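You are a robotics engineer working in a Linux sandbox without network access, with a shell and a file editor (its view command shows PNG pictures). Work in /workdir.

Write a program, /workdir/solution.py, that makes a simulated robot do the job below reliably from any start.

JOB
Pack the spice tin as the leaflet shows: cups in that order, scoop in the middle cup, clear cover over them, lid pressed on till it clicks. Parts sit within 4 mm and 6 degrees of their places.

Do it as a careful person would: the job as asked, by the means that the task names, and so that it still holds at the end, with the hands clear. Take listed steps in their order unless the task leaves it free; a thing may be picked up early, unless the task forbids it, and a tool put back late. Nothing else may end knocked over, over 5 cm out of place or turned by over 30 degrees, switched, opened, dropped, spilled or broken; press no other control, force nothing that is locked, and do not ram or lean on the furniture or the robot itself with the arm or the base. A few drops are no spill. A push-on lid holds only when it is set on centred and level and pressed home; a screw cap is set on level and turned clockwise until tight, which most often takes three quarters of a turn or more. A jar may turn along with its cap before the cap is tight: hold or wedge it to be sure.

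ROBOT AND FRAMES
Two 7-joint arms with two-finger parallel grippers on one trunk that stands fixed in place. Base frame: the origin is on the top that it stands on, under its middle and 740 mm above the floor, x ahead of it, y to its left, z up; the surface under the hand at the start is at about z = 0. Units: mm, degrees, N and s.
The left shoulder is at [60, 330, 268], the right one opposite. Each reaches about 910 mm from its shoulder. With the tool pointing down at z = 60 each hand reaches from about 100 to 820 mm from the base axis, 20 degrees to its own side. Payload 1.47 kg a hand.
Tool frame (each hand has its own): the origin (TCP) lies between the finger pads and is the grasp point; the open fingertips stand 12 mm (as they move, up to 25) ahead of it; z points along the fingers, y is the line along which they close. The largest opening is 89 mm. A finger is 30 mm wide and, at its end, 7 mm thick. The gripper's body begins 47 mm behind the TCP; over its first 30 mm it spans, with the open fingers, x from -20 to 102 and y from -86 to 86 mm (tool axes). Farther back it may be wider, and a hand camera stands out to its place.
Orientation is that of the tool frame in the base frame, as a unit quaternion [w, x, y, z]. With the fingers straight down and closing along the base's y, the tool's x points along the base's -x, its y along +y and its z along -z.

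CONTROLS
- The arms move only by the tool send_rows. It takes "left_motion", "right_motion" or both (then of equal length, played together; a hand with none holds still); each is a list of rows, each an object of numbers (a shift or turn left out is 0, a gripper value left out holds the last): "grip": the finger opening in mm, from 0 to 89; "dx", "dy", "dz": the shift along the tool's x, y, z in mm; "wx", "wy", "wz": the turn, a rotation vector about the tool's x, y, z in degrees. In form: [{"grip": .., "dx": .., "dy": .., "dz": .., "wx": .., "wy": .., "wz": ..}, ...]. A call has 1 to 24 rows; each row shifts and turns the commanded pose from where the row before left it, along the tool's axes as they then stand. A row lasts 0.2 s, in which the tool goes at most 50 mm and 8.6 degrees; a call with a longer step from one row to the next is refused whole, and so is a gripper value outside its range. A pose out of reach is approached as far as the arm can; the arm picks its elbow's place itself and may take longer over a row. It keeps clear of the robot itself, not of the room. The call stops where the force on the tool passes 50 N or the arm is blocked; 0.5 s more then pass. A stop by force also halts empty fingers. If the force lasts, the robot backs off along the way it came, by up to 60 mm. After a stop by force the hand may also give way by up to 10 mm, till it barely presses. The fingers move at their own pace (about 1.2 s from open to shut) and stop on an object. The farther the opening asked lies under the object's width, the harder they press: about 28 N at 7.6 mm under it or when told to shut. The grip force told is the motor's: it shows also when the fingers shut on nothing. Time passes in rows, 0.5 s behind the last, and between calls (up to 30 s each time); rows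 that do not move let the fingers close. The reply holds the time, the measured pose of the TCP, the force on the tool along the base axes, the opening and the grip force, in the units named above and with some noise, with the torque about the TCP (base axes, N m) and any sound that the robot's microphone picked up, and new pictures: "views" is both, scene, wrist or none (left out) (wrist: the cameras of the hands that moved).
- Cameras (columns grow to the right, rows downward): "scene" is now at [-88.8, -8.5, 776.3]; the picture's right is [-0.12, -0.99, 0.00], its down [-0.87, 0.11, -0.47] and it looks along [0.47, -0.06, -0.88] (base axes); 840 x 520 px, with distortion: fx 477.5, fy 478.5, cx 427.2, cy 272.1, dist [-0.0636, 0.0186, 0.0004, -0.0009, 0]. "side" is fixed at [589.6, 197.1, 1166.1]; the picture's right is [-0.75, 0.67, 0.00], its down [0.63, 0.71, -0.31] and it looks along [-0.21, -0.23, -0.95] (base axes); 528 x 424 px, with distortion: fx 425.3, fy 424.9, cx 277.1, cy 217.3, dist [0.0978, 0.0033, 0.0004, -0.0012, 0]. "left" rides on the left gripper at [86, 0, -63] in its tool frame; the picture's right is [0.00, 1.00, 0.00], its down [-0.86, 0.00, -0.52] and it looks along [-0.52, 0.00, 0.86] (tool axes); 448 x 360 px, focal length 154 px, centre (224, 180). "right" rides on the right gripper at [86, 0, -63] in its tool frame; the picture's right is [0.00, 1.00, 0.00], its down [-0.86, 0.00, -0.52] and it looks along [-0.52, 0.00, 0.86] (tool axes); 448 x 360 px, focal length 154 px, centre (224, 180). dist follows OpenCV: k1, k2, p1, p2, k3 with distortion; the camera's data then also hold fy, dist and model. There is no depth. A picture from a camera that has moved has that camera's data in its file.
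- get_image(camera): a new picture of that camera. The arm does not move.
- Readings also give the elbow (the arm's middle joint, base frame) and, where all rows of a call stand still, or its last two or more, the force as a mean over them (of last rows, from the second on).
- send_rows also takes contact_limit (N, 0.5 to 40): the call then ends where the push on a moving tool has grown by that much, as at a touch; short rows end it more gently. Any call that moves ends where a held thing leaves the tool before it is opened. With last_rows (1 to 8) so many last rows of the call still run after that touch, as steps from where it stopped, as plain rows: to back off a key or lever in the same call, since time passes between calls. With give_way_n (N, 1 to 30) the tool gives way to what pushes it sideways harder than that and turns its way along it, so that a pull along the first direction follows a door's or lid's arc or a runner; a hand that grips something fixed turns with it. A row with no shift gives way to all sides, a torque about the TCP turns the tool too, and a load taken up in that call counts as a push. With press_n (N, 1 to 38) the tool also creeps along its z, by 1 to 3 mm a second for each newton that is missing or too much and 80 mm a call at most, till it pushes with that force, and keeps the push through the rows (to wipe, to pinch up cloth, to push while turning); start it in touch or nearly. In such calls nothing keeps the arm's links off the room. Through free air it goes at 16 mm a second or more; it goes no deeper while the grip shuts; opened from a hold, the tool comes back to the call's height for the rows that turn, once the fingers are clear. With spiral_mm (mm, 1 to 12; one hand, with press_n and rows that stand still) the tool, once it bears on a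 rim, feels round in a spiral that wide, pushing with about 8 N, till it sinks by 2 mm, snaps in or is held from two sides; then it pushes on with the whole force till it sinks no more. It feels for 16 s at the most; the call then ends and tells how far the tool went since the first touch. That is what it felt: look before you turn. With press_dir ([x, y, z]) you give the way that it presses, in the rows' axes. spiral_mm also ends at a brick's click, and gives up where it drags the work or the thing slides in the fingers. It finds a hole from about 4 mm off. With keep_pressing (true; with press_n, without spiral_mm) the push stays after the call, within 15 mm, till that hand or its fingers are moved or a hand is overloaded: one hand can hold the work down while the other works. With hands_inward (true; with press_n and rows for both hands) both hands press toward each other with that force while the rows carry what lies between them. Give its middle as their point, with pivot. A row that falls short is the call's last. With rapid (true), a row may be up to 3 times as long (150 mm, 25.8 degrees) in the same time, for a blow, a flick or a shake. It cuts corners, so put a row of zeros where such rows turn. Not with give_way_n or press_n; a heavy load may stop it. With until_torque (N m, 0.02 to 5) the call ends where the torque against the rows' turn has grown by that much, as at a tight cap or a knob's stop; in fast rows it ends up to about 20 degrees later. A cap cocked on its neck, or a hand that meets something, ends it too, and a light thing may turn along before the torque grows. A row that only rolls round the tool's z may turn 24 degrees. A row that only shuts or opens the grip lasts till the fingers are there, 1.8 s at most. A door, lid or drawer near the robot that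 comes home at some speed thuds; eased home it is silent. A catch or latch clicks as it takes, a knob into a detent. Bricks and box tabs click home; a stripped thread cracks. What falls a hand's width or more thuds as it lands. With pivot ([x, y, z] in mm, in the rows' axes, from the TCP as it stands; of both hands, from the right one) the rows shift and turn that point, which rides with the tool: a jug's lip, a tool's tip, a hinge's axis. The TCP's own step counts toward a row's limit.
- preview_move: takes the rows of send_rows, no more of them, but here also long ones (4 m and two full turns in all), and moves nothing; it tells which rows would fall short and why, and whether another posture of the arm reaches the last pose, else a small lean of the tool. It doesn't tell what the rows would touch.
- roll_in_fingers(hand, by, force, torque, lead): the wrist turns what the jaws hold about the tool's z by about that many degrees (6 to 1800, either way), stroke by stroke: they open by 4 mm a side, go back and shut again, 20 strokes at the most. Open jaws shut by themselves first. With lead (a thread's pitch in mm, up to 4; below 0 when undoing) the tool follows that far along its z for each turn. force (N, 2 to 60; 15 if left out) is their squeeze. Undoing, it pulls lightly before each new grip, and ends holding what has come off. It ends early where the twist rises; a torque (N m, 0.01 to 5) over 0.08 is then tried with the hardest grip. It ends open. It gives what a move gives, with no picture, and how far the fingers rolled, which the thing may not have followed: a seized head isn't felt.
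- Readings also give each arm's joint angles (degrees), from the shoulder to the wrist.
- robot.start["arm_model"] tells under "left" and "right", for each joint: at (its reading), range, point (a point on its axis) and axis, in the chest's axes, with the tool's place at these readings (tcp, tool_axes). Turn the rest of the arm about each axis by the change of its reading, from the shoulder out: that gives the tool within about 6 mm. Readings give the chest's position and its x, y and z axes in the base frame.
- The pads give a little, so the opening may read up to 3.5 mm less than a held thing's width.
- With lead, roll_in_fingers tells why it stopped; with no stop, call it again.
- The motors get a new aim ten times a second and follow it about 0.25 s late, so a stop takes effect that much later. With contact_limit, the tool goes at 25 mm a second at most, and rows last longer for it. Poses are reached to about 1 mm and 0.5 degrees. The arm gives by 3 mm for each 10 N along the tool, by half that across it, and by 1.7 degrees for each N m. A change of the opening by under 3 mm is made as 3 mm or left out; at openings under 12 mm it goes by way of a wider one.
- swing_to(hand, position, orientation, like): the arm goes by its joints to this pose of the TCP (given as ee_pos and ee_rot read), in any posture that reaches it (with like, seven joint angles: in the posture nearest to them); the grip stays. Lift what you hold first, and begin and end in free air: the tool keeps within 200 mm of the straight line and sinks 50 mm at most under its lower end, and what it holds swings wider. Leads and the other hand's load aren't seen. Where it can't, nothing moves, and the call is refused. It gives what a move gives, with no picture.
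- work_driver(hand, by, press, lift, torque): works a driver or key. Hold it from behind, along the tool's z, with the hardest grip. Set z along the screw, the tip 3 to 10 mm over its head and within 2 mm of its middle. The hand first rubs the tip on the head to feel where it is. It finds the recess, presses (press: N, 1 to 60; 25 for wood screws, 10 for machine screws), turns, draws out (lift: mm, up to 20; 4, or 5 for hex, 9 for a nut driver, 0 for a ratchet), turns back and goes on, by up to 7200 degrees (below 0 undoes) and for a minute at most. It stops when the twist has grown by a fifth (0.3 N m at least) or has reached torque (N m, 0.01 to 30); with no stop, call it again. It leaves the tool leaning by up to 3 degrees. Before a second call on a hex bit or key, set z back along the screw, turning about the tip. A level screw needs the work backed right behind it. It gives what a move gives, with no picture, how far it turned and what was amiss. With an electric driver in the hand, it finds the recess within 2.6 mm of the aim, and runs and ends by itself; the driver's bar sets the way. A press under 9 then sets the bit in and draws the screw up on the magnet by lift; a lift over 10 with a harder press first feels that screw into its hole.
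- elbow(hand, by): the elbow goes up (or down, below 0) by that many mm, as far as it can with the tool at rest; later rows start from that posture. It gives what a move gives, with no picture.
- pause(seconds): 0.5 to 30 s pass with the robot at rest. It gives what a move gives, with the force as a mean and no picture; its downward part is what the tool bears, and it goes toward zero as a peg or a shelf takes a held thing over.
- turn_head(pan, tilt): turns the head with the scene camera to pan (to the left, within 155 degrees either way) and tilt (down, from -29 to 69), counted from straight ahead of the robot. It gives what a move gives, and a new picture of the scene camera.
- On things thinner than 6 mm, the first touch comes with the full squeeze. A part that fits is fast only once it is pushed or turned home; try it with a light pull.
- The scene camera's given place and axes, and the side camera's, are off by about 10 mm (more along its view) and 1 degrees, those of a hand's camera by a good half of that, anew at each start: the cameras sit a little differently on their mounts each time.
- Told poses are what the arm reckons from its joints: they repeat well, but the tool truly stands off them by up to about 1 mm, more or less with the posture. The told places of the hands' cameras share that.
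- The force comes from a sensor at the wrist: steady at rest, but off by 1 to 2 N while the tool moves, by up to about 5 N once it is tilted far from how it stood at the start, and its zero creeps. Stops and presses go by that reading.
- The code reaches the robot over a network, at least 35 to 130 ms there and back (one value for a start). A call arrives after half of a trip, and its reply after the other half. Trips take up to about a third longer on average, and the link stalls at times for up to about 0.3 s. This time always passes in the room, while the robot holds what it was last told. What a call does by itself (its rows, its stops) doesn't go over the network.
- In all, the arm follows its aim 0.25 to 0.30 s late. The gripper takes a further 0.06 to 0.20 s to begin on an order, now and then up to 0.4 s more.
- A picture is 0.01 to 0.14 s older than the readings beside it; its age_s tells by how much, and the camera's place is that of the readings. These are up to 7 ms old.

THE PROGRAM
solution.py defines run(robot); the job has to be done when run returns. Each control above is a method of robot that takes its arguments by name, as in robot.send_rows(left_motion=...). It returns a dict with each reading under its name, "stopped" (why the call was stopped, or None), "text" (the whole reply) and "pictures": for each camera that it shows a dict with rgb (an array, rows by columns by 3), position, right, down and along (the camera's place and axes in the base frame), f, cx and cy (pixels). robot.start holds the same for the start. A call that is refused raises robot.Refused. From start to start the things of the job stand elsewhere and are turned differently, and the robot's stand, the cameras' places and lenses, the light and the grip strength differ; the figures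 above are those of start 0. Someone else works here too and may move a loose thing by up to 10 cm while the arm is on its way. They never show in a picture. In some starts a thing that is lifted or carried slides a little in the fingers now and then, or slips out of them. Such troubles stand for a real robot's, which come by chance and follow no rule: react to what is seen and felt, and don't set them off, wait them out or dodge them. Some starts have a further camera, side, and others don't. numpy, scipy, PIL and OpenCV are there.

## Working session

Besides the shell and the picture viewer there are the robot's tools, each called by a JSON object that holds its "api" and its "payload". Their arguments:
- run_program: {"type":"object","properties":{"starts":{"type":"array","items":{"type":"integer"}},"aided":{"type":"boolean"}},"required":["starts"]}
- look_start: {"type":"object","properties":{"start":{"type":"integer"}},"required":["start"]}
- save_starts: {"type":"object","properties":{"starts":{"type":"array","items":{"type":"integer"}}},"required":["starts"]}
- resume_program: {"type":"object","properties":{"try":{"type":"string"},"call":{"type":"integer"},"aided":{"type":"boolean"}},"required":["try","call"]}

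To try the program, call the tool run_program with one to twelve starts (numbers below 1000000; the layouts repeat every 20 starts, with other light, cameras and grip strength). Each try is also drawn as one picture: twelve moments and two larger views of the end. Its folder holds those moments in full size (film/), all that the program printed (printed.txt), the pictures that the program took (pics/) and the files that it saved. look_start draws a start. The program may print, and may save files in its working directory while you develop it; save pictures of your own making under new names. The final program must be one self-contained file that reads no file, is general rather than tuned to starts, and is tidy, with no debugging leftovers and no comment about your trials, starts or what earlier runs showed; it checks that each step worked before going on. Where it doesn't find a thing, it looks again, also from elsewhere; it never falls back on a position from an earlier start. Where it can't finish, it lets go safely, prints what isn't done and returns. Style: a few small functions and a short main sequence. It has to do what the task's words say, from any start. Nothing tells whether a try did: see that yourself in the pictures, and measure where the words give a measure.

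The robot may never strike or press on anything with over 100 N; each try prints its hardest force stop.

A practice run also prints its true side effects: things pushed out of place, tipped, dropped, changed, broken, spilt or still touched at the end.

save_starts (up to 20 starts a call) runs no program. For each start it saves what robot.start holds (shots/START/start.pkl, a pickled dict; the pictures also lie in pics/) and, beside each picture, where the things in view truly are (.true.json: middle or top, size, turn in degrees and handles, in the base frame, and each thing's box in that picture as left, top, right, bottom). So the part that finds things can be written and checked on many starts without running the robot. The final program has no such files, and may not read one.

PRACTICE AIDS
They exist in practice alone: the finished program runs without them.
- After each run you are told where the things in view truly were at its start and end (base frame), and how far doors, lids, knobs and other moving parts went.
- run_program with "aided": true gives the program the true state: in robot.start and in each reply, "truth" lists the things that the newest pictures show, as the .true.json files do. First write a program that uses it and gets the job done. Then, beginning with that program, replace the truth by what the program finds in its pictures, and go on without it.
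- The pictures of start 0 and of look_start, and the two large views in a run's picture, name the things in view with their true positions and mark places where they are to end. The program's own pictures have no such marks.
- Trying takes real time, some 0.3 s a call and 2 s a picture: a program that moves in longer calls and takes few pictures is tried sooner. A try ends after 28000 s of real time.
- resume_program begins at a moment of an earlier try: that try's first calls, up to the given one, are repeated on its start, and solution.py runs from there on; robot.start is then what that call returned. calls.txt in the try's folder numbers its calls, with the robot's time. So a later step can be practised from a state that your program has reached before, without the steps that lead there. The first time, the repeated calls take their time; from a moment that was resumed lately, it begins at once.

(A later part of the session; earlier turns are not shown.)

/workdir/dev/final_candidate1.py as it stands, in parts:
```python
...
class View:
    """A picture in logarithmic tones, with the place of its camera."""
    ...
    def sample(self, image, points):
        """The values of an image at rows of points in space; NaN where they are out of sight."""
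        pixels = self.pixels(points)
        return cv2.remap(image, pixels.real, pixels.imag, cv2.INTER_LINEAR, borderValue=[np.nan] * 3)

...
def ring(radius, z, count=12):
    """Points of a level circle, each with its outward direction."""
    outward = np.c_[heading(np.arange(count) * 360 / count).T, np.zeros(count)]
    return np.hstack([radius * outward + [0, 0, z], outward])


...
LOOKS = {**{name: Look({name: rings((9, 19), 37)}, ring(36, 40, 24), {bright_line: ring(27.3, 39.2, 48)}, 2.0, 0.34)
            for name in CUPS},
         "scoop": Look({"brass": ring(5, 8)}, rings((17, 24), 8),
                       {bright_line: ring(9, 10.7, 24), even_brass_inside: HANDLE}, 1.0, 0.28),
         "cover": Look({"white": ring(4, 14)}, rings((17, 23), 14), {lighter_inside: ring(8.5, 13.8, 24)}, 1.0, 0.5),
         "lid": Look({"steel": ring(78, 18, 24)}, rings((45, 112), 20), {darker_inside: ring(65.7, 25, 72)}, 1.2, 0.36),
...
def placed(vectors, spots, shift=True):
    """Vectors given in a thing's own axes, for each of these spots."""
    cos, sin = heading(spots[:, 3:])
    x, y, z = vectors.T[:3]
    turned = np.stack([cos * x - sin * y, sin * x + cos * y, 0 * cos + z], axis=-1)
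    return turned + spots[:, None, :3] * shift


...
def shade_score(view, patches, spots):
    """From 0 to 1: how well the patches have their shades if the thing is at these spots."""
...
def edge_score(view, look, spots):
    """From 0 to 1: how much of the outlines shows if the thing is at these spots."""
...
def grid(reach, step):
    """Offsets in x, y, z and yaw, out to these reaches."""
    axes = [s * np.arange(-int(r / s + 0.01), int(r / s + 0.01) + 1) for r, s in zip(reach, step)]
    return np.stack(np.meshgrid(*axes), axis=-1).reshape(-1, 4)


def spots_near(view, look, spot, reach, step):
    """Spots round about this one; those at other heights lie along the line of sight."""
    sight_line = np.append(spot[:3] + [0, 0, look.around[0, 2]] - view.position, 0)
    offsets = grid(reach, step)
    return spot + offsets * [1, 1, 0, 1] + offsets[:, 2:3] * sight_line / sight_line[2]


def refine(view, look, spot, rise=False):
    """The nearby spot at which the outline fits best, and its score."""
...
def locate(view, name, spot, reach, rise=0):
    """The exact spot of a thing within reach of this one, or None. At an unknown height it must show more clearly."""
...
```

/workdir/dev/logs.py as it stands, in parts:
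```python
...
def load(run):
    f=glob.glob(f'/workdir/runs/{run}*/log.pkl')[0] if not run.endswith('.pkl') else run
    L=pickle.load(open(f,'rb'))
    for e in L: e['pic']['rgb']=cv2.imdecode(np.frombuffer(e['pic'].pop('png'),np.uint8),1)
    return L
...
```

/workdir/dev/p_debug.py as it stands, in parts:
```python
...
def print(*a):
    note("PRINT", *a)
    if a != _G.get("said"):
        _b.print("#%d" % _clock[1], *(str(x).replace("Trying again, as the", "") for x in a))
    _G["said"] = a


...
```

```bash
cd /workdir && sed -n 830,1242p solution.py
```

```text
                best[name], world.spots[name] = score, spot
        if min(best.values()) > 0.5:
            break


def fit_mount(views, tin):
    """The camera's mount and the tin's spot that agree with all these views, and the worst misfit."""
    top, look = np.array([0, 0, PARTS["tin"].height]), LOOKS["tin"]
    seen = [locate(view, "tin", glimpse(view, "tin", table_around(tin, 100))[0], 15, 32) for view in views]
    views = [view for view, spot in zip(views, seen) if spot is not None]
    seen = [spot for spot in seen if spot is not None]
    if len(views) < 3:
        return np.zeros(6), tin, np.inf
    guess = np.array([0, 0, 0, 0, 0, 0, *tin[:2]])
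    for _ in range(3):
        local = [(spot[:3] + top - view.position) @ view.axes for view, spot in zip(views, seen)]

        def misfit(x):
            tops = [view.set_mount(x[:6]).position + view.axes @ one for view, one in zip(views, local)]
            return np.concatenate([*(tops - top - [*x[6:], 0]), x[:6] / [16, 16, 24, 1.2, 1.2, 1.2]])

        guess = least_squares(misfit, guess).x
        worst, tin = np.abs(misfit(guess)[:-6]).max(), np.array([*guess[6:], 0, tin[3]])
        seen = [refine(view, look, tin, rise=True)[0] for view in views]
    return guess[:6], tin, worst


def calibrate(world, arm):
    """Look at the tin from several sides to learn how this hand's camera really sits."""
    lookouts = ((-60, 250, 30, 0), (-75, 140, 25, 45), (-20, 175, 0, -10), (30, 140, 25, -45), (75, 115, 45, 0))
    make_room(world, arm)
    for _ in range(3):
        views = []
        for winding, *where in lookouts:
            tin = world.spots["tin"]
            views += look_from(world, arm, tin, bearing(tin[:2] - arm.base) + arm.sign * winding, *where)
            if len(views) == 1:
                world.spots["tin"] = glimpse(views[0], "tin", table_around(tin, 120))[0]
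        mount, world.spots["tin"], worst = fit_mount(views, world.spots["tin"])
        if worst < 2.5:
            arm.mount = mount
            return views
        search(world, ["tin"])
    raise Trouble(f"the {arm.side} camera does not find the tin")


def survey(world):
    """Find the leaflet, the tin and the parts, and calibrate the hands' cameras."""
    for arm in world.arms:
        arm.follow(at_height(arm.pose, arm.rest[2]), grip=88)
    for arm in world.arms:
        arm.swing_to_rest()
    scene, back_of_table = next(vantage_views(world)), np.array([520, 0, 0, 0])
    world.leaflet = find_leaflet([scene], back_of_table, (120, 400, 0, 15), (6, 8, 1, 3))
    search(world, ["tin"])
    views = [view for arm in world.arms for view in calibrate(world, arm)]
    world.leaflet = find_leaflet(views, world.leaflet, (30, 40, 0, 4), (2, 3, 1, 0.8))
    search(world, ORDER)


def see_tin(world, view):
    """Bring the tin's spot up to date; if it has been moved, the cups in it tell how it has turned."""
    old = world.spots["tin"]
    for reach in (6, 110):
        new = locate(view, "tin", old, reach)
        if new is not None:
            break
    else:
        raise Trouble("the tin does not show")
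    world.spots["tin"], cups = new, world.packed & set(RING)
    if apart(new, old) > 8 and cups:
        turned = new + grid((0, 0, 0, 28), (1, 1, 1, 0.5))
        seats = {name: np.array([[*(RING_RADIUS * heading(RING[name])), CUP.seat]]) for name in cups}
        scores = sum(edge_score(view, LOOKS[name], np.c_[placed(seats[name], turned)[:, 0], turned[:, 3]])
                     for name in cups)
        world.spots["tin"] = turned[scores.argmax()]
        world.spots.update({name: world.place(name) for name in world.packed})


def see(world, view, name, reach):
    """Bring a part's spot up to date; tells whether it shows in the view."""
    spot = world.spots[name]
    if spot[2]:
        spot = locate(view, name, spot, 10)
    else:
        spot = locate(view, name, glimpse(view, name, table_around(spot, reach))[0], 10)
    if spot is not None and not spot[2] and world.in_tin(spot):
        spot = locate(view, name, at_height(spot, CUP.seat), 10)
    if spot is not None:
        world.spots[name] = spot
    return spot is not None


def see_fallen(world, view, name):
    """Look for a part that may lie in the tin or lean on other things; a leaning lid is known by its knob."""
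    spot = locate(view, "knob" if name == "lid" else name, at_height(world.spots[name], 22), 110, 24)
    if spot is not None and spot[2] < 15:
        spot = locate(view, name, at_height(spot, CUP.seat if world.in_tin(spot) else 0), 15)
    if spot is not None:
        world.spots[name] = spot
    return spot is not None


def rim(world, name):
    return ring(PARTS[name].radius - 0.6, PARTS[name].height, 64)[:, :3] + world.spots[name][:3]


def views_all_round(world, spot, height):
    arm = visit(world, spot, height + 20)
    views, out = [arm.look()], bearing(spot[:2] - arm.base)
    for winding in sorted((-135, -45, 45, 135), reverse=arm.pose[3] > out):
        views += look_from(world, arm, spot, out + winding, height, -25)
    return views


def sight(world, arm, name):
    """Take a new picture and bring a part and its neighbours up to date; tells whether it shows."""
    view = arm.look()
    near_tin = apart(world.spots[name], world.spots["tin"]) < 190
    if world.in_tin(world.spots[name]) and name != "lid":
        see_tin(world, view)
    for other in ORDER:
        if other != name and other not in world.packed and apart(world.spots[other], arm.position) < 200:
            see(world, view, other, 45)
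    if world.in_tin(world.spots[name]) and name in CUPS:
        for other in world.packed - {name}:
            if see(world, view, other, 0) and not world.in_place(other):
                world.packed.remove(other)
    return see(world, view, name, 110) or (near_tin and see_fallen(world, view, name))


def find(world, name):
    """Look at a part from close by, searching the table if it is not there; gives the arm that sees it."""
    missed = []
    for _ in range(3):
        with suppress(Trouble):
            arm = visit(world, world.spots[name])
            if sight(world, arm, name):
                return arm
        missed.append(world.spots[name])
        search(world, [name], missed)
    world.spots[name] = missed[0]
    raise Trouble(f"the {name} is nowhere to be seen")


# ---- Taking and placing ----

def aim(world, move):
    """Bring the open fingers right over the part; gives the pose in which to grip it."""
    name, arm, grip, grasp = move[:4]
    for _ in range(4):
        if not sight(world, arm, name):
            raise Trouble(f"the {name} is no longer there")
        spot = world.spots[name]
        turn = lined_up(grasp[3], spot[3]) - grasp[3] if grip.along else 0
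        grasp = grasp_pose(spot, grip, grasp[3] + turn, grasp[4])
        room = clearance(world, [grasp], closing_balls(grip), [name])
        if apart(grasp, move.grasp) > 25 or abs(turn) > 20 or room < 0:
            raise Trouble(f"the {name} has been moved")
        if np.linalg.norm(hover(grasp)[:3] - arm.position) < 2.5 and abs(turn) < 5:
            return grasp
        arm.go(hover(grasp), step=20)
    raise Trouble(f"the {name} does not keep still")


def pick(world, move, by_sight=True):
    """Take a part and lift it."""
    name, arm, grip, grasp = move[:4]
    arm.bad_grasps.append(grasp)
    travel(world, arm, hover(grasp, 35), grip=grip.opening)
    grasp = aim(world, move) if by_sight else grasp
    arm.go(hover(grasp), step=20)
    doubt = 12 * world.propped(name)
    if not arm.follow(at_height(grasp, grasp[2] - doubt), step=5, contact_limit=5):
        if arm.position[2] > grasp[2] + (4 + doubt if by_sight else 12) or not arm.stopped:
            raise Trouble(f"the fingers meet something beside the {name}")
        arm.go(at_height(arm.pose, arm.position[2] + 3))
    arm.grip(grip.width - 12)
    if arm.width < grip.width - 4 or (grip is GRIPS[name] and arm.width > grip.width + 4):
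        raise Trouble(f"the fingers have missed the {name}")
    arm.bad_grasps.pop()
    spot = world.spots[name]
    offset = arm.axes.T @ (spot[:3] - arm.position)
    arm.load = Load(name, grip, np.array([offset[0], -grip.aside, offset[2]]), spot[3] - grasp[3], grasp)
    arm.rise(max(move.over[2], grasp[2] + 15))


def pose_over_place(world, arm):
    """Look at the tin and at the held part; gives the pose that brings the part over its place."""
    name, view = arm.load.name, arm.look()
    if name == "lid" and see(world, view, "cover", 0):
        world.spots["tin"][:2] = world.spots["cover"][:2]
    elif name != "lid":
        see_tin(world, view)
    else:
        raise Trouble("the cover does not show through the lid")
    if name == "scoop":
        see(world, view, "turmeric", 0)
    held = None if name in ("scoop", "cover") else locate(view, name, arm.load_spot(), 8)
    error = world.place(name) - (arm.load_spot() if held is None else held)
    return np.array([*(arm.position[:2] + error[:2]), arm.pose[2], arm.pose[3] + wrap(error[3]) * (name == "scoop"), 0])


def align(world, arm):
    """Correct the hand till two looks agree; gives their mean."""
    pose = pose_over_place(world, arm)
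    for _ in range(4):
        arm.go(pose, step=20)
        before, pose = pose, pose_over_place(world, arm)
        if np.linalg.norm(pose - before) < 3.5:
            return (pose + before) / 2
    raise Trouble(f"the {arm.load.name} does not come over its place")


def lower(arm, pose, z):
    """Go down gently from this pose till the load touches or its foot is at z; gives the height of the foot."""
    arrived = arm.follow(pose, at_height(pose, arm.position[2] + z - arm.load_spot()[2]), step=2.5, contact_limit=3)
    arm.check_load()
    if not (arrived or arm.stopped):
        raise Trouble(f"the {arm.side} hand cannot go down there")
    return arm.load_spot()[2]


def let_go(world, arm, spot):
    world.spots[arm.load.name], steps, arm.load = spot, arm.load.grip.release, None
    for wider in steps:
        arm.grip(arm.width + wider)
        arm.settle()
        arm.follow(at_height(arm.pose, arm.pose[2] + 3.5))
    arm.follow(at_height(arm.pose, max(arm.pose[2] + 25, 110)), step=10)


def seat(arm):
    """Circle under a light push, so that a cover or lid on the rim slips in; then push a lid till it clicks."""
    way = np.vstack([[0, 0], 2.5 * heading(np.arange(23) * 32.7).T, [0, 0]])
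    arm.send([{"dx": dx, "dy": dy} for dx, dy in np.diff(way, axis=0).tolist()], press_n=3)
    for force in (24, 34):
        if arm.load.name == "lid" and arm.load_spot()[2] < PARTS["lid"].seat + 4.5 and not arm.heard_click:
            arm.send([{}] * 12, press_n=force, give_way_n=2)
    arm.send([{}] * 8, press_n=1, give_way_n=1)
    arm.settle()
    arm.check_load()


def put_in(world, arm):
    """Set the held part down at its place."""
    name = arm.load.name
    fall = PARTS[name].fall if world.packed else 0
    foot = lower(arm, align(world, arm), PARTS[name].seat + (fall or -5))
    if name in ("cover", "lid") and foot < PARTS["tin"].height + 3:
        seat(arm)
    if name == "lid" and not arm.heard_click:
        world.packed.discard("cover")
        raise Trouble("the lid does not click; the cover may ride on the rim")
    if arm.load_spot()[2] > PARTS[name].seat + fall + (2.5 if name == "cover" else 4.5):
        raise Trouble(f"the {name} does not go in")
    let_go(world, arm, world.place(name))


def nudge(arm, cup, yaw, shift, turn=0):
    """Shift and turn the cup at this spot, with the fingers spread just inside its rim."""
    start = np.array([*cup[:2], 40.5 + fingertip(26), yaw, 0])
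    arm.go(at_height(start, 85), grip=17)
    if arm.follow(start + [0, 0, 1.5, 0, 0], step=2.5, contact_limit=3):
        arm.grip(26)
        arm.follow(start, contact_limit=3)
        arm.grip(30)
        arm.follow(start + [*shift[:2], 0, turn, 0], step=1, contact_limit=5)
        arm.grip(24)
    arm.rise(110, step=10)


def set_down(world, arm, pose):
    """Carry the held part over this pose and set it down there."""
    arm.rise(arm.pose[2] + PARTS[arm.load.name].carry - arm.load_spot()[2])
    travel(world, arm, at_height(pose, arm.pose[2]))
    lower(arm, arm.pose, -5)
    let_go(world, arm, at_height(arm.load_spot(), 0))


# ---- Putting things right ----

def recover(world, arm):
    """After trouble: put back what the hand still holds, and get the fingers clear."""
    arm.settle()
    if arm.holds():
        with suppress(Trouble, world.robot.Refused):
            set_down(world, arm, arm.load.origin)
            see_tin(world, visit(world, world.spots["tin"]).look())
    if arm.holds():
        with suppress(Trouble):
            lower(arm, arm.pose, -5)
    if arm.load:
        world.spots[arm.load.name], arm.load = at_height(arm.load_spot(), 0), None
    arm.grip(arm.width + 10)
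    arm.follow(at_height(arm.pose, max(arm.pose[2], 120)), step=10)


def stand_up(world, name):
    """Look at a cup from all sides; if it has toppled, clear the way to it and set it upright in the open."""
    for _ in range(6):
        rims = [rim(world, other) for other in {*CUPS, "tin"} - {name}]
        mouth, axis, score = fit_cup(views_all_round(world, world.spots[name], 170), rims, world.spots[name])
        if score < 0.3 or axis[2] > 0.95:
            return
        world.spots[name] = np.append(mouth - CUP.height / 2 * (axis + [0, 0, 1]), 0)
        move = first_in_reach(world, rescues(world, name, np.append(mouth, bearing(axis)), cup_grips(mouth, axis)))
        if other := blocker(world, move):
            world.packed.discard(other)
            move = first_in_reach(world, (move for move in plans(world, other) if not move.packs))
        pick(world, move, by_sight=move.name != name)
        set_down(world, move.arm, move.over)


def poke(world, move):
    """Move shut fingers along; at the end they rise, as the rim of the scoop does when it tips."""
    travel(world, move.arm, hover(move.grasp, 35), grip=move.grip.opening)
    move.arm.go(move.grasp, step=5, contact_limit=5)
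    halfway = at_height((move.grasp + move.over) / 2, move.grasp[2])
    move.arm.follow(halfway, at_height(move.over, move.grasp[2] + 5), step=2, contact_limit=3)
    move.arm.rise(110)


def turn_up(world, name):
    """Look at the scoop from all sides; if it has fallen, get it onto its foot where a hand can take it."""
    for _ in range(7):
        before = world.spots[name]
        bowl, axes, score = fit_scoop(views_all_round(world, before, 100), rim(world, "tin"), before)
        if score < 8:
            return
        upright = round(axes[2, 2])
        world.spots[name] = spot = np.array([*bowl[:2], 0, bearing(axes[:, 0 if upright else 2])])
        if upright == 1 and any(plans(world, name)):
            return
        if apart(spot, before) < 60:
            move = first_in_reach(world, scoop_rescues(world, spot, upright))
            if move.grip is POKE:
                poke(world, move)
            else:
                pick(world, move, by_sight=False)
                set_down(world, move.arm, move.over)


def straighten_scoop(world, arm):
    """Look at the scoop from low down and aslant, where its handle shows best; correct it by moving its cup."""
    for _ in range(5):
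        views = look_from(world, arm, world.spots["turmeric"], -45 * arm.sign, 72, 40)
        if not (views and see(world, views[0], "turmeric", 0) and see(world, views[0], "scoop", 0)):
            return
        tin, cup, scoop = (world.spots[name] for name in ("tin", "turmeric", "scoop"))
        if abs(world.scoop_error()) < 3.5 and apart(middle("scoop", scoop), tin) < 3:
            return
        shift = tin[:2] - (cup[:2] + middle("scoop", scoop)[:2]) / 2
        nudge(arm, cup, lined_up(arm.pose[3], scoop[3]), shift, np.clip(world.scoop_error(), -70, 70))


# ---- The job ----

def handle(world, name):
    """Take one step toward getting a part packed, and look at the outcome."""
    arm = find(world, name)
    if name == "cover" or not (world.in_place(name) if name == "lid" else world.misfit(name) < 12):
        move = first_in_reach(world, plans(world, name))
        pick(world, move)
        if not move.packs:
            return set_down(world, move.arm, move.over)
        travel(world, move.arm, move.over)
        put_in(world, move.arm)
        arm = find(world, name)
    if name in CUPS and 2.3 < world.misfit(name) < 12:
        nudge(arm, world.spots[name], arm.pose[3], world.place(name) - world.spots[name])
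        find(world, name)
    if name == "scoop" and world.misfit(name) < 12:
        straighten_scoop(world, arm)
    if world.in_place(name):
        world.packed.add(name)


def attempt(world, step, name):
    """Take a step and tell whether it went through; if not, get the hands clear."""
    try:
        step(world, name)
        return True
    except (Trouble, world.robot.Refused) as trouble:
        print(f"Trying again, as {trouble}.")
    for arm in world.arms:
        if not arm.parked:
            recover(world, arm)
    return False


def pack(world, names):
    """Pack these parts in their order, taking one up again if it is seen out of place."""
    tries = dict.fromkeys(names, 0)
    while name := next((name for name in names if name not in world.packed), None):
        tries[name] += 1
        if tries[name] > 10:
            raise Trouble(f"the {name} does not get to its place")
        if not attempt(world, handle, name) and name not in ("cover", "lid"):
            attempt(world, stand_up if name in CUPS else turn_up, name)


def run(robot):
    world = World(robot)
    try:
        survey(world)
        for names in (CUPS, ["scoop"], ["cover", "lid"]):
            pack(world, names)
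    except (Trouble, robot.Refused) as trouble:
        print(f"Giving up, as {trouble}. Not packed: {', '.join(name for name in ORDER if name not in world.packed)}.")
    for arm in world.arms:
        with suppress(Trouble, robot.Refused):
            park(world, arm)
```

```bash
cd /workdir && cat dev/pm.py; cat runs/064_start143/printed.txt | head -40; ls runs/064_start143/pics | sed -n '1,2000p' | grep png | awk -F_ '$1>=320 && $1<=480' | tr '\n' ' '; grep -n "" runs/064_start143/calls.txt | sed -n '295,335p' | cut -c1-200
```

```text
import sys,glob,cv2,numpy as np,json
run,scale,cols=sys.argv[1],float(sys.argv[2]),int(sys.argv[3]); ims=[]
crop=[int(x) for x in sys.argv[5].split(',')] if len(sys.argv)>5 else None
for c in sys.argv[4].split(','):
    f=sorted(glob.glob('/workdir/runs/%s/pics/%03d_*.png'%(run,int(c))))[0]
    im=cv2.imread(f); j=json.load(open(f[:-3]+'json'))
    if 'scene' in f: im=cv2.resize(im,(448,360))
    else: im=im[::-1,::-1]
    if crop: im=im[crop[1]:crop[3],crop[0]:crop[2]]
    im=cv2.resize(np.ascontiguousarray(im),None,fx=scale,fy=scale,interpolation=cv2.INTER_CUBIC)
    cv2.putText(im,'%s %s'%(f.split('/')[-1][:-4],np.round(j['position']).astype(int).tolist()),(4,14),0,0.45,(0,255,255),1); ims.append(im)
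while len(ims)%cols: ims.append(ims[0]*0)
cv2.imwrite('/workdir/view/a.png',np.vstack([np.hstack(ims[i:i+cols]) for i in range(0,len(ims),cols)]))
Trying again, as the scoop is nowhere to be seen.
Trying again, as the scoop is nowhere to be seen.
Trying again, as the scoop is nowhere to be seen.
Trying again, as the scoop is nowhere to be seen.
Trying again, as the scoop is nowhere to be seen.
Trying again, as the scoop is nowhere to be seen.
Trying again, as the scoop is nowhere to be seen.
Trying again, as the scoop is nowhere to be seen.
Trying again, as the scoop is nowhere to be seen.
Trying again, as the scoop is nowhere to be seen.
Giving up, as the scoop does not get to its place. Not packed: scoop, cover, lid.
320_right.png 329_right.png 331_right.png 345_right.png 354_scene.png 355_left.png 356_right.png 359_left.png 362_left.png 365_left.png 368_left.png 376_right.png 380_right.png 383_right.png 390_scene.png 391_left.png 392_right.png 395_left.png 398_left.png 401_left.png 404_left.png 412_right.png 416_right.png 419_right.png 426_scene.png 427_left.png 428_right.png 431_left.png 434_left.png 437_left.png 440_left.png 448_right.png 451_right.png 459_right.png 462_right.png 465_right.png 468_right.png 471_right.png 475_right.png 295:295 359.7 s send_rows
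296:296 361.1 s send_rows
297:297 362.1 s send_rows
298:298 363.1 s send_rows
299:299 364.6 s send_rows
300:300 365.6 s send_rows
301:301 366.7 s send_rows
302:302 367.9 s send_rows
303:303 368.9 s send_rows
304:304 369.9 s send_rows
305:305 371.6 s send_rows
306:306 371.7 s preview_move
307:307 373.5 s send_rows
308:308 373.6 s get_image
309:309 381.4 s send_rows
310:310 381.5 s preview_move
311:311 386.9 s send_rows
312:312 388.9 s send_rows
313:313 389.9 s send_rows
314:314 391.6 s swing_to
315:315 392.7 s send_rows
316:316 392.7 s get_image
317:317 392.9 s get_image
318:318 393.0 s get_image
319:319 393.1 s preview_move
320:320 394.7 s send_rows
321:321 394.8 s get_image
322:322 394.9 s preview_move
323:323 397.3 s send_rows
324:324 397.4 s get_image
325:325 397.5 s preview_move
326:326 399.9 s send_rows
327:327 400.0 s get_image
328:328 400.1 s preview_move
329:329 401.7 s send_rows
330:330 401.9 s get_image
331:331 402.1 s preview_move
332:332 406.5 s send_rows
333:333 407.5 s send_rows
334:334 408.7 s swing_to
335:335 409.7 s send_rows
```

```bash
cd /workdir && cat dev/s54.py; cat dev/p_debug.py; cat dev/s52.py; cat dev/common.py
```

```text
from vis import *
for b,L in runs(*sys.argv[1:]):
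    prev=None
    for e in L:
        if e['cam']=='scene' or NAMES['scoop'] not in e['truth']: continue
        t=e['T']['scoop']; w=e['state'][e['cam']+'_width']
        rel=wrap(2*(t['yaw']-tyaw(e)))/2
        d=np.subtract(t['centre'],e['state'][e['cam']+'_ee_pos']); y=tyaw(e); loc=np.array([d[:2]@heading(y),d[:2]@heading(y+90)])
        if e['tag']=='aim scoop': prev=(rel,loc,abs(wrap(t['yaw']-y))<90)
        elif e['tag']=='align scoop' and prev:
            print(b,e['cam'],'handle to cam' if prev[2] else 'handle away  ','before %+.0f'%prev[0],prev[1].round(1),'held %+.0f'%rel,loc.round(1),'tilt',t['tilt'],'w',w,'dz %.1f'%d[2],'<<<' if abs(rel-prev[0])>4 else ''); prev=None


import pickle as _pickle, time as _time, traceback as _tb, sys as _sys, builtins as _b
_NAMES = {"lentil": "red lentil cup", "fennel": "fennel seed cup", "cumin": "cumin seed cup", "urad": "urad dal cup", "mustard": "mustard seed cup",
          "chilli": "chilli powder cup", "turmeric": "turmeric cup", "scoop": "brass spice scoop", "cover": "clear inner cover", "lid": "spice tin lid", "tin": "round spice tin"}
_run = run
np.set_printoptions(suppress=True, precision=1, linewidth=200)
_clock, _lines, _G = [0.0, 0], [], {}


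def note(*a):
    _lines.append(" ".join(map(str, ("%6.1f #%d" % tuple(_clock), *(round(float(x), 2) if isinstance(x, (float, np.floating)) else x for x in a)))))


def print(*a):
    note("PRINT", *a)
    if a != _G.get("said"):
        _b.print("#%d" % _clock[1], *(str(x).replace("Trying again, as the", "") for x in a))
    _G["said"] = a


def _true(name):
    t = _G["spy"].T.get(_NAMES[name])
    if t is None:
        return np.full(4, np.nan)
    return np.array([*(t["centre"][:2] - (9 * heading(t["yaw"]) if name == "scoop" else 0 * heading(0))), t["foot_top_z"][0], t["yaw"] if name == "scoop" else 0.])


def _err(name, spot):
    e = spot - _true(name)
    e[3] = wrap(e[3]) if name == "scoop" else 0
    return e


def _tilt(name):
    return (_G["spy"].T.get(_NAMES[name]) or {}).get("tilt")


class _Spy:
    def __init__(self, robot):
        self._r, self.start, self.Refused, self.T, self.log, self.last = robot, robot.start, robot.Refused, {}, [], robot.start
        self._see(robot.start, "start")

    def _see(self, rep, what):
        if "t" in rep:
            _clock[0] = rep["t"]; self.last = rep
        truth = rep.get("truth") or []
        for t in truth:
            old = self.T.get(t["name"])
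            if old and old["foot_top_z"][0] < 3 and t["foot_top_z"][0] < 3 and np.hypot(*(np.subtract(old["centre"], t["centre"])[:2])) > 3:
                note("TRUTH moved", t["name"], old["centre"], t["centre"], old["yaw"], t["yaw"])
            self.T[t["name"]] = t
        if rep.get("heard"):
            note("HEARD", rep["heard"])
        if rep.get("stopped") and "as much as was asked" not in rep["stopped"]:
            note("STOPPED", rep["stopped"][:150], rep.get("left_ee_pos"), rep.get("right_ee_pos"))
        f, tag, name = _sys._getframe(), [], ""
        while f:
            if f.f_code.co_name in ("align", "aim", "find", "search", "calibrate", "survey") or f.f_code.co_name.startswith("look_") and f.f_code.co_name != "look_from":
                tag.append(f.f_code.co_name); name = name or f.f_locals.get("name", "")
            f = f.f_back
        for cam, pic in (rep.get("pictures") or {}).items():
            w = _G.get("world")
            mount = next((a.mount for a in w.arms if a.side == cam), np.zeros(6)) if w else np.zeros(6)
            self.log.append(dict(tag=((tag or ["start"])[0] + " " + name).strip(), cam=cam, pic=pic, call=_clock[1], truth={t["name"]: t for t in truth}, used=mount.copy(),
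                                 spots={k: v.copy() for k, v in w.spots.items()} if w else {},
                                 state={k: v for k, v in self.last.items() if k not in ("pictures", "truth", "text", "arm_model")}))

    def __getattr__(self, name):
        def call(**k):
            _clock[1] += 1
            rep = getattr(self._r, name)(**k)
            if name == "preview_move" and "short" in rep["text"]:
                note("preview:", rep["text"][:150])
            self._see(rep, name)
            if name == "send_rows" and "out of reach" in rep["text"]:
                note("SHORT", [l for l in rep["text"].split("\n") if "out of reach" in l][0][50:200])
            if name == "send_rows" and "press_n" in k:
                side = "left" if "left_motion" in k else "right"
                note("press", {a: b for a, b in k.items() if "motion" not in a}, rep[side + "_ee_pos"], rep[side + "_ft_force"], rep[side + "_width"], rep["stopped"], [l for l in rep["text"].split("\n") if "spiral" in l or "touch" in l])
            return rep
        return call


def _wrap(holder, fn, report):
    old = holder[fn] if isinstance(holder, dict) else getattr(holder, fn)

    def new(*a, **k):
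        r = old(*a, **k)
        try:
            report(r, *a, **k)
        except Exception:
            note("DEBUG FAILED", fn, _tb.format_exc()[-300:])
        return r
    holder.__setitem__(fn, new) if isinstance(holder, dict) else setattr(holder, fn, new)


_g = globals()
_wrap(World, "__init__", lambda r, w, robot: _G.update(world=w))
_wrap(Arm, "follow", lambda r, arm, *way, **k: note("  follow", arm.side, way[-1], "" if r else "FAILED", "miss", arm.position - way[-1][:3], arm.width))
_wrap(Arm, "grip", lambda r, arm, w: note("  grip", w, arm.width))
_wrap(_g, "fit_mount", lambda r, views, tin: note("MOUNT", len(views), r[0], "tin err", _err("tin", r[1]), "worst", r[2]))
_wrap(_g, "search", lambda r, w, names, missed=(): note("SEARCH", {n: round(float(np.linalg.norm(_err(n, w.spots[n])[:2]))) if _NAMES[n] in _G["spy"].T else None for n in names}))
_wrap(_g, "sight", lambda r, w, arm, name: note("sight", name, r, w.spots[name], "err", _err(name, w.spots[name]), "tilt", _tilt(name),
                                                *(("off place", w.spots[name] - w.place(name)) if w.in_tin(w.spots[name]) else ())))
_wrap(_g, "fit_cup", lambda r, views, rims, spot: note("ALLROUND", "mouth", r[0], "tilt", np.degrees(np.arccos(r[1][2])), "head", bearing(r[1]), "score", r[2], "truth", [(n, _tilt(n), _G["spy"].T[_NAMES[n]]["centre"]) for n in CUPS if _tilt(n) or apart(_true(n), r[0]) < 30]))
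_wrap(_g, "fit_scoop", lambda r, views, *a: (lambda t: print("FIT n%d tilt %.0f/%s up %.1f off %.0f score %.0f" % (len(views), np.degrees(np.arccos(np.clip(r[1][2, 2], -1, 1))), t["tilt"], r[1][2, 0], np.linalg.norm(r[0] + 9 * r[1][:, 0] - t["centre"]), r[2])))(_G["spy"].T[_NAMES["scoop"]]))
_wrap(_g, "first_in_reach", lambda m, w, options: note("PLAN", m.name, m.arm.side, m.grip.width, m.grasp, m.over, "packs" if m.packs else "ASIDE"))
_wrap(_g, "lower", lambda r, arm, pose, z: note("lower", arm.load.name, z, r, arm.reply[arm.side + "_ft_force"], arm.reply[arm.side + "_torque"]))
_wrap(_g, "locate", lambda r, view, name, spot, reach, rise=0: _sys._getframe(2).f_code.co_name in ("pose_over_place", "see_tin") and note("  held" if name != "tin" else "  tin", name, None if r is None else (_err(name, r), r - spot), _tilt(name)))
_wrap(_g, "nudge", lambda r, arm, cup, yaw, shift, turn=0: note("NUDGE", cup, shift, turn) or _b.print("nudged", shift[:2], round(turn)))
_wrap(_g, "straighten_scoop", lambda r, w, arm: note("STRAIGHT", w.scoop_error(), w.misfit("scoop"), "err", _err("scoop", w.spots["scoop"])))
_wrap(_g, "see_fallen", lambda r, w, view, name: note("FALLEN", name, r, w.spots[name], _true(name), _tilt(name)))


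_wrap(Arm, "swing_to_rest", lambda r, arm: note("  swung", arm.side, arm.reply[arm.side + "_joint angles"]))
_wrap(Arm, "lift_elbow", lambda r, arm: arm.reply[arm.side + "_elbow"][2] < 470 and note("  elbow stays low", arm.reply[arm.side + "_elbow"]))


def _report():
    tin, out, bad = _true("tin"), [], False
    w = _G["world"]
    w.spots["tin"] = np.array([*tin[:3], w.spots["tin"][3]])
    w.spots["turmeric"] = w.spots["tin"]
    for name in ORDER:
        e = _true(name) - w.place(name)
        if name == "scoop":
            e[:2] += 9 * (heading(_true(name)[3]) - heading(w.place(name)[3]))
        out.append("%s %.1f" % (name[:3], np.linalg.norm(e[:2])) + (" z%+.0f" % e[2] if abs(e[2]) > 1.5 else "") + (" %+.0fdeg" % wrap(e[3]) if name == "scoop" else ""))
        bad |= not (np.linalg.norm(e[:2]) < 4 and abs(e[2]) < 2 and (name != "scoop" or abs(wrap(e[3])) < 6))
    print("BAD" if bad else "GOOD", ", ".join(out), "turn %.0f" % w.spots["tin"][3])


def run(robot):
    spy = _G["spy"] = _Spy(robot)
    try:
        _run(spy)
        spy.get_image(camera="scene")
        _report()
    except Exception:
        print(_tb.format_exc())
    for e in spy.log:
        e["pic"] = {k: v for k, v in e["pic"].items() if k != "rgb"} | {"png": cv2.imencode(".png", e["pic"]["rgb"])[1].tobytes()}
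    _pickle.dump(spy.log, open("log.pkl", "wb"))
    open("notes.txt", "w").write("\n".join(_lines) + "\n")
    _b.print("END t %.0f cpu %.1f" % (_clock[0], _time.process_time()))
from vis import *
for b,L in runs(*sys.argv[1:]):
    out=[];last=None
    for e in L:
        T=e['T']
        if not all(k in T for k in('scoop','tin','turmeric')): continue
        s=T['scoop']
        if 28<s['foot_top_z'][0]<34 and np.hypot(*np.subtract(s['centre'],T['tin']['centre'])[:2])<20:
            cur=(tuple(np.subtract(s['centre'],T['tin']['centre'])[:2].astype(int).tolist()),tuple(np.subtract(T['turmeric']['centre'],T['tin']['centre'])[:2].astype(int).tolist()),int(s['yaw']+90))
            if cur!=last: out.append('#%d s%s c%s %+d'%(e['call'],*cur)); last=cur
    print(b,' | '.join(out[:5]))
import json,pickle,glob,numpy as np,cv2
def truth(s):
    T={}
    for f in glob.glob(f'/workdir/shots/{s}/pics/*.true.json'):
        for t in json.load(open(f))['things']: T[t['name']]=t
    return T
def start(s): return pickle.load(open(f'/workdir/shots/{s}/start.pkl','rb'))
```

```bash
cd /workdir && sed -i "s/if e\['cam'\]=='scene' or/if e['cam'] not in ('left','right') or/" dev/s54.py && cat dev/vis.py && python dev/pm.py 064_start143 2.2 2 329,331,345,475 100,60,348,240
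```

```text
import sys,glob,os; sys.path.insert(0,'/workdir/dev')
import data as _d
from data import load,mont,NAMES
exec(open('/workdir/dev/p_head.py').read()+open('/workdir/dev/p_see.py').read())
np.set_printoptions(suppress=True,precision=2,linewidth=170)
def runs(*pats):
    for pat in pats:
      for d in sorted(glob.glob('/workdir/runs/'+pat)):
        b=os.path.basename(d)
        if not os.path.exists(d+'/log.pkl'): continue
        if b<'013': yield from _d.runs(b); continue
        L=load(d+'/log.pkl'); T={}
        for e in L:
            T.update(e['truth']); e['T']={k:T[v] for k,v in NAMES.items() if v in T}; e['T']['leaflet']=T.get('leaflet'); e['mount']=e['used']; e['run']=b
        yield b,L
def tspot(t,name): 
    return np.array([*(t['centre'][:2]-(9*heading(t['yaw']) if name=='scoop' else 0*heading(0))),t['foot_top_z'][0],t['yaw'] if name=='scoop' else 0.])
def view(e): return View(e['pic'],e['mount'][:6])
def tyaw(e): return Rotation.from_quat(np.roll(e['state'][e['cam']+'_ee_rot'],-1)).as_euler('ZYX',degrees=True)[0]
def px(v,P):
    q=(P-v.position)@v.axes; return q[:,:2]/q[:,2:]*v.picture['f']+[v.picture['cx'],v.picture['cy']]
def crop(e,v,P,k,size=240,marks=()):
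    c=px(v,np.array([P[:3]]))[0]; s=size/(2*k)
    M=np.array([[-s,0,size/2+s*c[0]],[0,-s,size/2+s*c[1]]]); im=cv2.warpAffine(np.ascontiguousarray(e['pic']['rgb'][:,:,::-1]),M,(size,size),flags=cv2.INTER_CUBIC)
    for Q,col in marks:
        for u in px(v,Q): cv2.circle(im,tuple(int(round(x)) for x in M@[*u,1]),1,col,-1)
    return im
```

View /workdir/view/a.png

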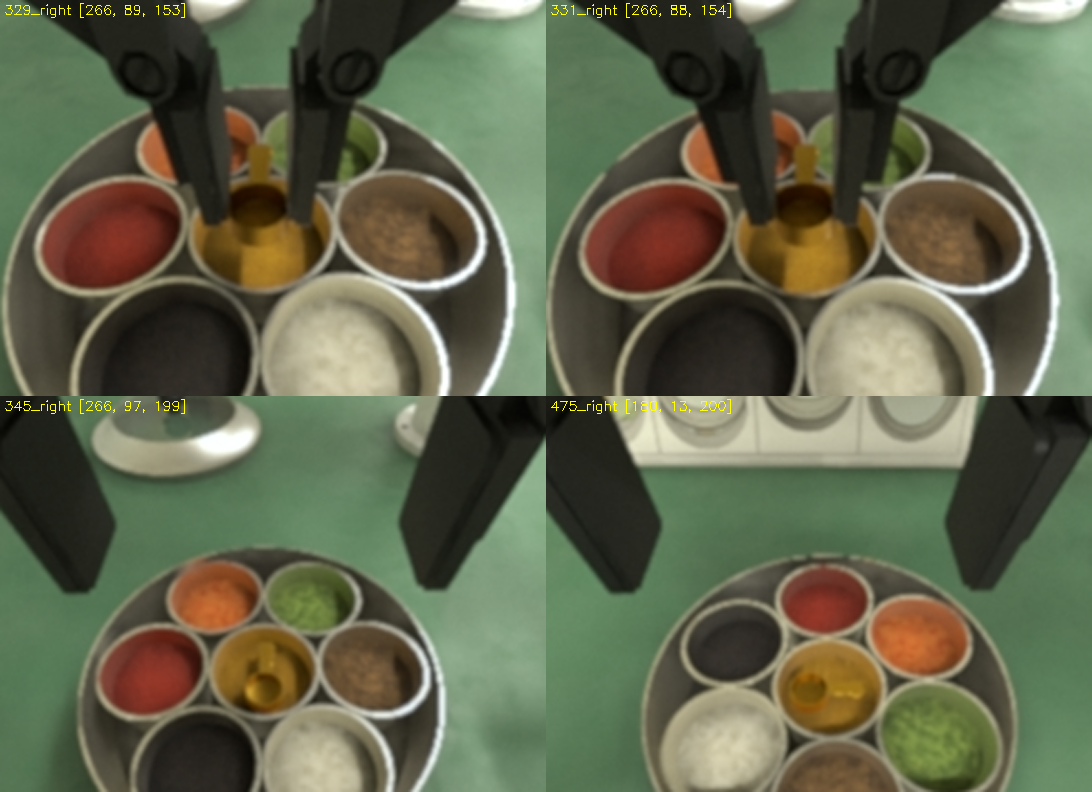

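```bash
cd /workdir/dev && timeout 500 python s54.py '048*' '054*' '055*' '056*' '062*'
```

```text
(no output)
```

```bash
cd /workdir/dev && sed -i "s/elif e\['tag'\]=='align scoop' and prev/elif e['tag'].startswith('align') and 18<w<23 and prev/" s54.py && timeout 550 python s54.py '048*' '054*' '055*' '056*' '062*'
```

```text
048_start72 right handle away   before -2 [1.1 1.5] held -0 [1.5 0.7] tilt 0 w 19.7 dz -26.8 
048_start81 right handle away   before +0 [ 0.5 -0.8] held +0 [ 0.2 -1. ] tilt 1 w 19.7 dz -27.5 
048_start83 right handle away   before -1 [-0.  1.] held +0 [ 0.3 -0.1] tilt 1 w 19.6 dz -27.3 
048_start84 right handle away   before +0 [-0.9 -0.1] held +1 [-1. -0.] tilt 0 w 19.6 dz -26.8 
048_start85 right handle away   before -0 [0.1 2.5] held -0 [ 2.4 -0.4] tilt 1 w 19.6 dz -25.8 
048_start87 right handle away   before -2 [ 0.4 -1.5] held -1 [-1.2 -0.8] tilt 0 w 19.6 dz -28.1 
048_start88 right handle away   before -1 [0.6 0.1] held +1 [ 0.8 -0.1] tilt 0 w 19.5 dz -27.8 
048_start89 right handle away   before +2 [-1.   0.7] held +0 [-1.4 -0.1] tilt 0 w 19.6 dz -27.0 
048_start90 right handle away   before -1 [-1.3 -1.7] held -0 [-0.5  0.4] tilt 1 w 19.5 dz -27.9 
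048_start91 right handle away   before -2 [0.4 0.7] held -2 [-0.5  1.2] tilt 1 w 19.5 dz -26.6 
054_start100 right handle to cam before -1 [-0.8 -0.8] held +1 [-0.8  0.1] tilt 0 w 19.7 dz -26.9 
054_start104 right handle away   before +2 [-0.7 -0.8] held +1 [-0.2  0.2] tilt 1 w 19.6 dz -26.5 
054_start82 right handle away   before +2 [1.2 0.1] held +12 [ 0.6 -1.5] tilt 1 w 19.2 dz -27.1 <<<
054_start86 right handle to cam before -2 [-0.2  1. ] held -12 [ 0.1 -1.8] tilt 1 w 19.2 dz -26.5 <<<
054_start92 right handle away   before -3 [ 0.1 -1.4] held -1 [-0.2  0.5] tilt 1 w 19.5 dz -27.3 
054_start93 right handle away   before +0 [-1.6 -0. ] held +1 [ 0.6 -0.3] tilt 0 w 19.6 dz -26.8 
054_start94 right handle away   before +0 [ 0.8 -0.8] held -0 [0.5 0.1] tilt 0 w 19.6 dz -26.4 
054_start95 right handle to cam before -0 [-1.3 -0.6] held +1 [0.4 0.6] tilt 0 w 19.6 dz -26.9 
054_start96 right handle away   before -1 [-1.7  0.1] held -1 [-3.1 -0.3] tilt 1 w 19.4 dz -27.2 
054_start97 right handle to cam before +4 [-0.1  0.2] held +1 [-2.1 -0.3] tilt 0 w 19.6 dz -27.4 
054_start98 left handle to cam before -1 [1.2 0. ] held +1 [-0.2  0.1] tilt 1 w 19.5 dz -26.8 
054_start99 right handle away   before +1 [-1.2 -0.5] held -0 [0.  0.2] tilt 0 w 19.7 dz -26.5 
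055_start101 right handle away   before -1 [-0.4 -0.1] held +0 [-0.7 -0.5] tilt 0 w 19.6 dz -27.2 
055_start102 right handle away   before -0 [0.3 2.1] held -19 [0.4 3.5] tilt 3 w 19.7 dz -28.0 <<<
055_start103 right handle away   before +1 [-1.8  0.5] held -0 [-0.4  0. ] tilt 0 w 19.5 dz -27.3 
055_start105 right handle away   before +1 [0.1 0.8] held +0 [0.3 0. ] tilt 0 w 19.6 dz -27.8 
055_start106 right handle to cam before +0 [-0.4 -1. ] held -0 [-0.2 -0.1] tilt 0 w 19.6 dz -26.8 
055_start107 right handle away   before -1 [-0.3  0.8] held +0 [ 0.3 -0.2] tilt 0 w 19.6 dz -28.1 
055_start108 right handle away   before +1 [ 1.6 -1.9] held +0 [ 1.6 -0.5] tilt 1 w 19.6 dz -26.7 
055_start109 right handle away   before +1 [-0.7  0.1] held -0 [-1.1  0. ] tilt 0 w 19.6 dz -27.5 
055_start111 right handle away   before -1 [-0.4 -0.8] held -0 [-0.6  0.3] tilt 0 w 19.4 dz -26.8 
055_start112 right handle away   before -1 [ 1.2 -0.5] held -1 [2.3 0.2] tilt 1 w 19.5 dz -26.7 
055_start113 right handle to cam before +1 [ 1.4 -0.8] held -0 [-1.3 -0.6] tilt 0 w 19.6 dz -26.8 
056_start102 right handle away   before +1 [0.4 1.5] held +0 [ 1.5 -0.2] tilt 0 w 19.7 dz -27.3 
056_start110 right handle away   before -0 [-1.8  1.8] held +0 [-1.6  0.8] tilt 0 w 19.6 dz -27.2 
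056_start114 right handle away   before +1 [1.2 0.8] held +1 [ 0.3 -0.2] tilt 0 w 19.7 dz -26.9 
056_start115 right handle to cam before +0 [ 0.7 -0.8] held +1 [ 1.2 -0.3] tilt 0 w 19.6 dz -26.6 
056_start117 right handle to cam before +1 [-0.5 -0.7] held -1 [-1.6 -0.2] tilt 0 w 19.7 dz -27.0 
056_start118 left handle to cam before +1 [ 1.  -0.4] held +0 [0.4 0.6] tilt 1 w 19.5 dz -26.9 
056_start119 right handle away   before -1 [-2.1 -1. ] held -1 [-1.7 -0.4] tilt 0 w 19.5 dz -26.7 
056_start120 right handle to cam before +0 [0.3 0.2] held +1 [0.  0.4] tilt 0 w 19.6 dz -25.9 
056_start124 right handle away   before +2 [0.6 0.5] held +1 [ 1.7 -0.3] tilt 0 w 19.6 dz -26.6 
056_start130 right handle away   before +1 [0.5 0. ] held +1 [ 0.3 -0.4] tilt 1 w 19.5 dz -27.9 
062_start131 right handle away   before -0 [-0.1  0.4] held -18 [-0.5  3.4] tilt 0 w 19.7 dz -27.7 <<<
062_start132 right handle away   before -1 [-1.8 -0.4] held -0 [-2.5 -0.3] tilt 1 w 19.5 dz -27.4 
062_start133 right handle to cam before -1 [0.5 1.6] held -0 [-1.2 -0.2] tilt 0 w 19.7 dz -27.3 
062_start134 right handle away   before -0 [-0.9 -0.2] held -0 [0.1 0.4] tilt 1 w 19.6 dz -27.4 
062_start135 right handle to cam before +0 [-0.8 -0.6] held -0 [-0.6 -0.8] tilt 0 w 19.5 dz -26.8 
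062_start136 right handle away   before -0 [-1.9 -1.2] held +0 [-1.   0.1] tilt 0 w 19.6 dz -27.0 
062_start137 right handle to cam before +2 [-0.2 -0.7] held +4 [-0.3  0.8] tilt 0 w 19.6 dz -26.9 
062_start138 left handle to cam before +1 [-1.6 -0.2] held -0 [-0.8  0.1] tilt 0 w 19.8 dz -27.8 
062_start139 right handle away   before -1 [ 0.2 -1.1] held -0 [0.6 0.5] tilt 0 w 19.5 dz -27.3 
062_start140 right handle to cam before -0 [ 1.9 -1. ] held +1 [ 1.5 -0.2] tilt 1 w 19.5 dz -27.5 
062_start141 right handle away   before -1 [-0.2  1.4] held -1 [0.3 0.2] tilt 0 w 19.6 dz -27.0 
062_start142 right handle away   before +3 [-0.6  0.2] held +2 [-0.3 -1.7] tilt 0 w 19.5 dz -27.6 
```

```bash
cd /workdir/dev && cat > un.py <<'E'
from vis import *
import json
def pic(run,n):
    f=sorted(glob.glob('/workdir/runs/%s/pics/%03d_*.png'%(run,n)))[0]
    j=json.load(open(f[:-3]+'json')); j={k:(np.array(v) if isinstance(v,list) else v) for k,v in j.items()}
    j['rgb']=cv2.imread(f)[:,:,::-1].copy(); return j
E
cat > s55.py <<'E'
from un import *
for n in (345,475,448,451):
    v=View(pic('064_start143',n))
    tin=locate(v,'tin',np.array([266,8,0,0.]),60); print(n,'tin',tin)
    if tin is None: continue
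    look=LOOKS['scoop']; spot=np.array([tin[0],tin[1]+9,30,-90])
    spots=spots_near(v,look,spot,(10,10,0,0),(1.5,1.5,4,1)); sh=shade_score(v,look.patches,spots); print(' shade max',sh.max(),'at centre',sh[len(sh)//2], 'shades',v.sample(v.shades,placed(ring(5,8),spot[None])).mean(axis=1))
    turns=grid((0,0,0,175),(1,1,1,10)); S=(spots[:,None]+turns).reshape(-1,4); sc=edge_score(v,look,S); s,score=refine(v,look,S[sc.argmax()]); print(' free',s-spot,score, 'locate',locate(v,'scoop',spot,10))
    for c,ed in look.edges.items(): print('   ',c.__name__,edge_score(v,look._replace(edges={c:ed}),s[None]))
E
python s55.py; grep -n "tin\b" ../runs/064_start143/*.txt | head
```

```text
345 tin [274.76  10.06   0.     0.  ]
 shade max 0.9252219200134277 at centre 0.8793597221374512 shades [[ 0.57 -0.94 -0.27]]
 free [  8.76   7.12   0.   -90.82] 0.26192462 locate None
    bright_line [0.14]
    even_brass_inside [0.39]
475 tin None
448 tin None
451 tin None
```

```bash
cd /workdir && cat runs/064_start144/printed.txt | head -20; ls runs/064_start144/pics | grep png | awk -F_ '$1>=345 && $1<=420' | tr '\n' ' '; python dev/pm.py 064_start144 1.6 3 353,362,364,372,376,379 100,40,348,240 2>&1 | tail -1
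```

```text
Trying again, as the scoop has left the fingers.
Trying again, as no hand gets a grip on it.
Trying again, as no hand gets a grip on it.
Trying again, as no hand gets a grip on it.
Trying again, as no hand gets a grip on it.
Trying again, as no hand gets a grip on it.
Trying again, as no hand gets a grip on it.
Trying again, as no hand gets a grip on it.
Trying again, as no hand gets a grip on it.
Trying again, as no hand gets a grip on it.
Giving up, as the scoop does not get to its place. Not packed: scoop, cover, lid.
351_right.png 353_right.png 362_right.png 364_right.png 372_right.png 375_right.png 379_right.png 382_right.png 385_right.png 389_right.png 396_right.png 399_right.png 402_right.png 405_right.png 408_right.png 412_right.png 418_right.png IndexError: list index out of range
```

```bash
cd /workdir && python dev/pm.py 064_start144 1.6 3 353,362,364,372,375,379 100,40,348,260; grep -n "" runs/064_start144/calls.txt | sed -n '315,350p' | cut -c1-200; ls runs/064_start144
```

```text
315:315 414.8 s send_rows
316:316 416.2 s send_rows
317:317 417.8 s send_rows
318:318 417.9 s preview_move
319:319 423.3 s send_rows
320:320 424.6 s send_rows
321:321 424.6 s get_image
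322:322 425.7 s send_rows
323:323 425.8 s get_image
324:324 426.3 s send_rows
325:325 427.3 s send_rows
326:326 428.3 s send_rows
327:327 429.3 s send_rows
328:328 430.9 s send_rows
329:329 431.0 s preview_move
330:330 432.2 s send_rows
331:331 432.3 s get_image
332:332 432.4 s preview_move
333:333 436.8 s send_rows
334:334 436.9 s get_image
335:335 437.0 s preview_move
336:336 440.6 s send_rows
337:337 440.7 s get_image
338:338 440.8 s preview_move
339:339 444.4 s send_rows
340:340 444.5 s get_image
341:341 444.6 s preview_move
342:342 448.2 s send_rows
343:343 448.3 s get_image
344:344 450.6 s send_rows
345:345 450.7 s preview_move
346:346 452.3 s send_rows
347:347 452.4 s get_image
348:348 462.0 s send_rows
349:349 462.8 s send_rows
350:350 463.9 s send_rows
calls.txt
film
film.png
pics
printed.txt
solution.py
```

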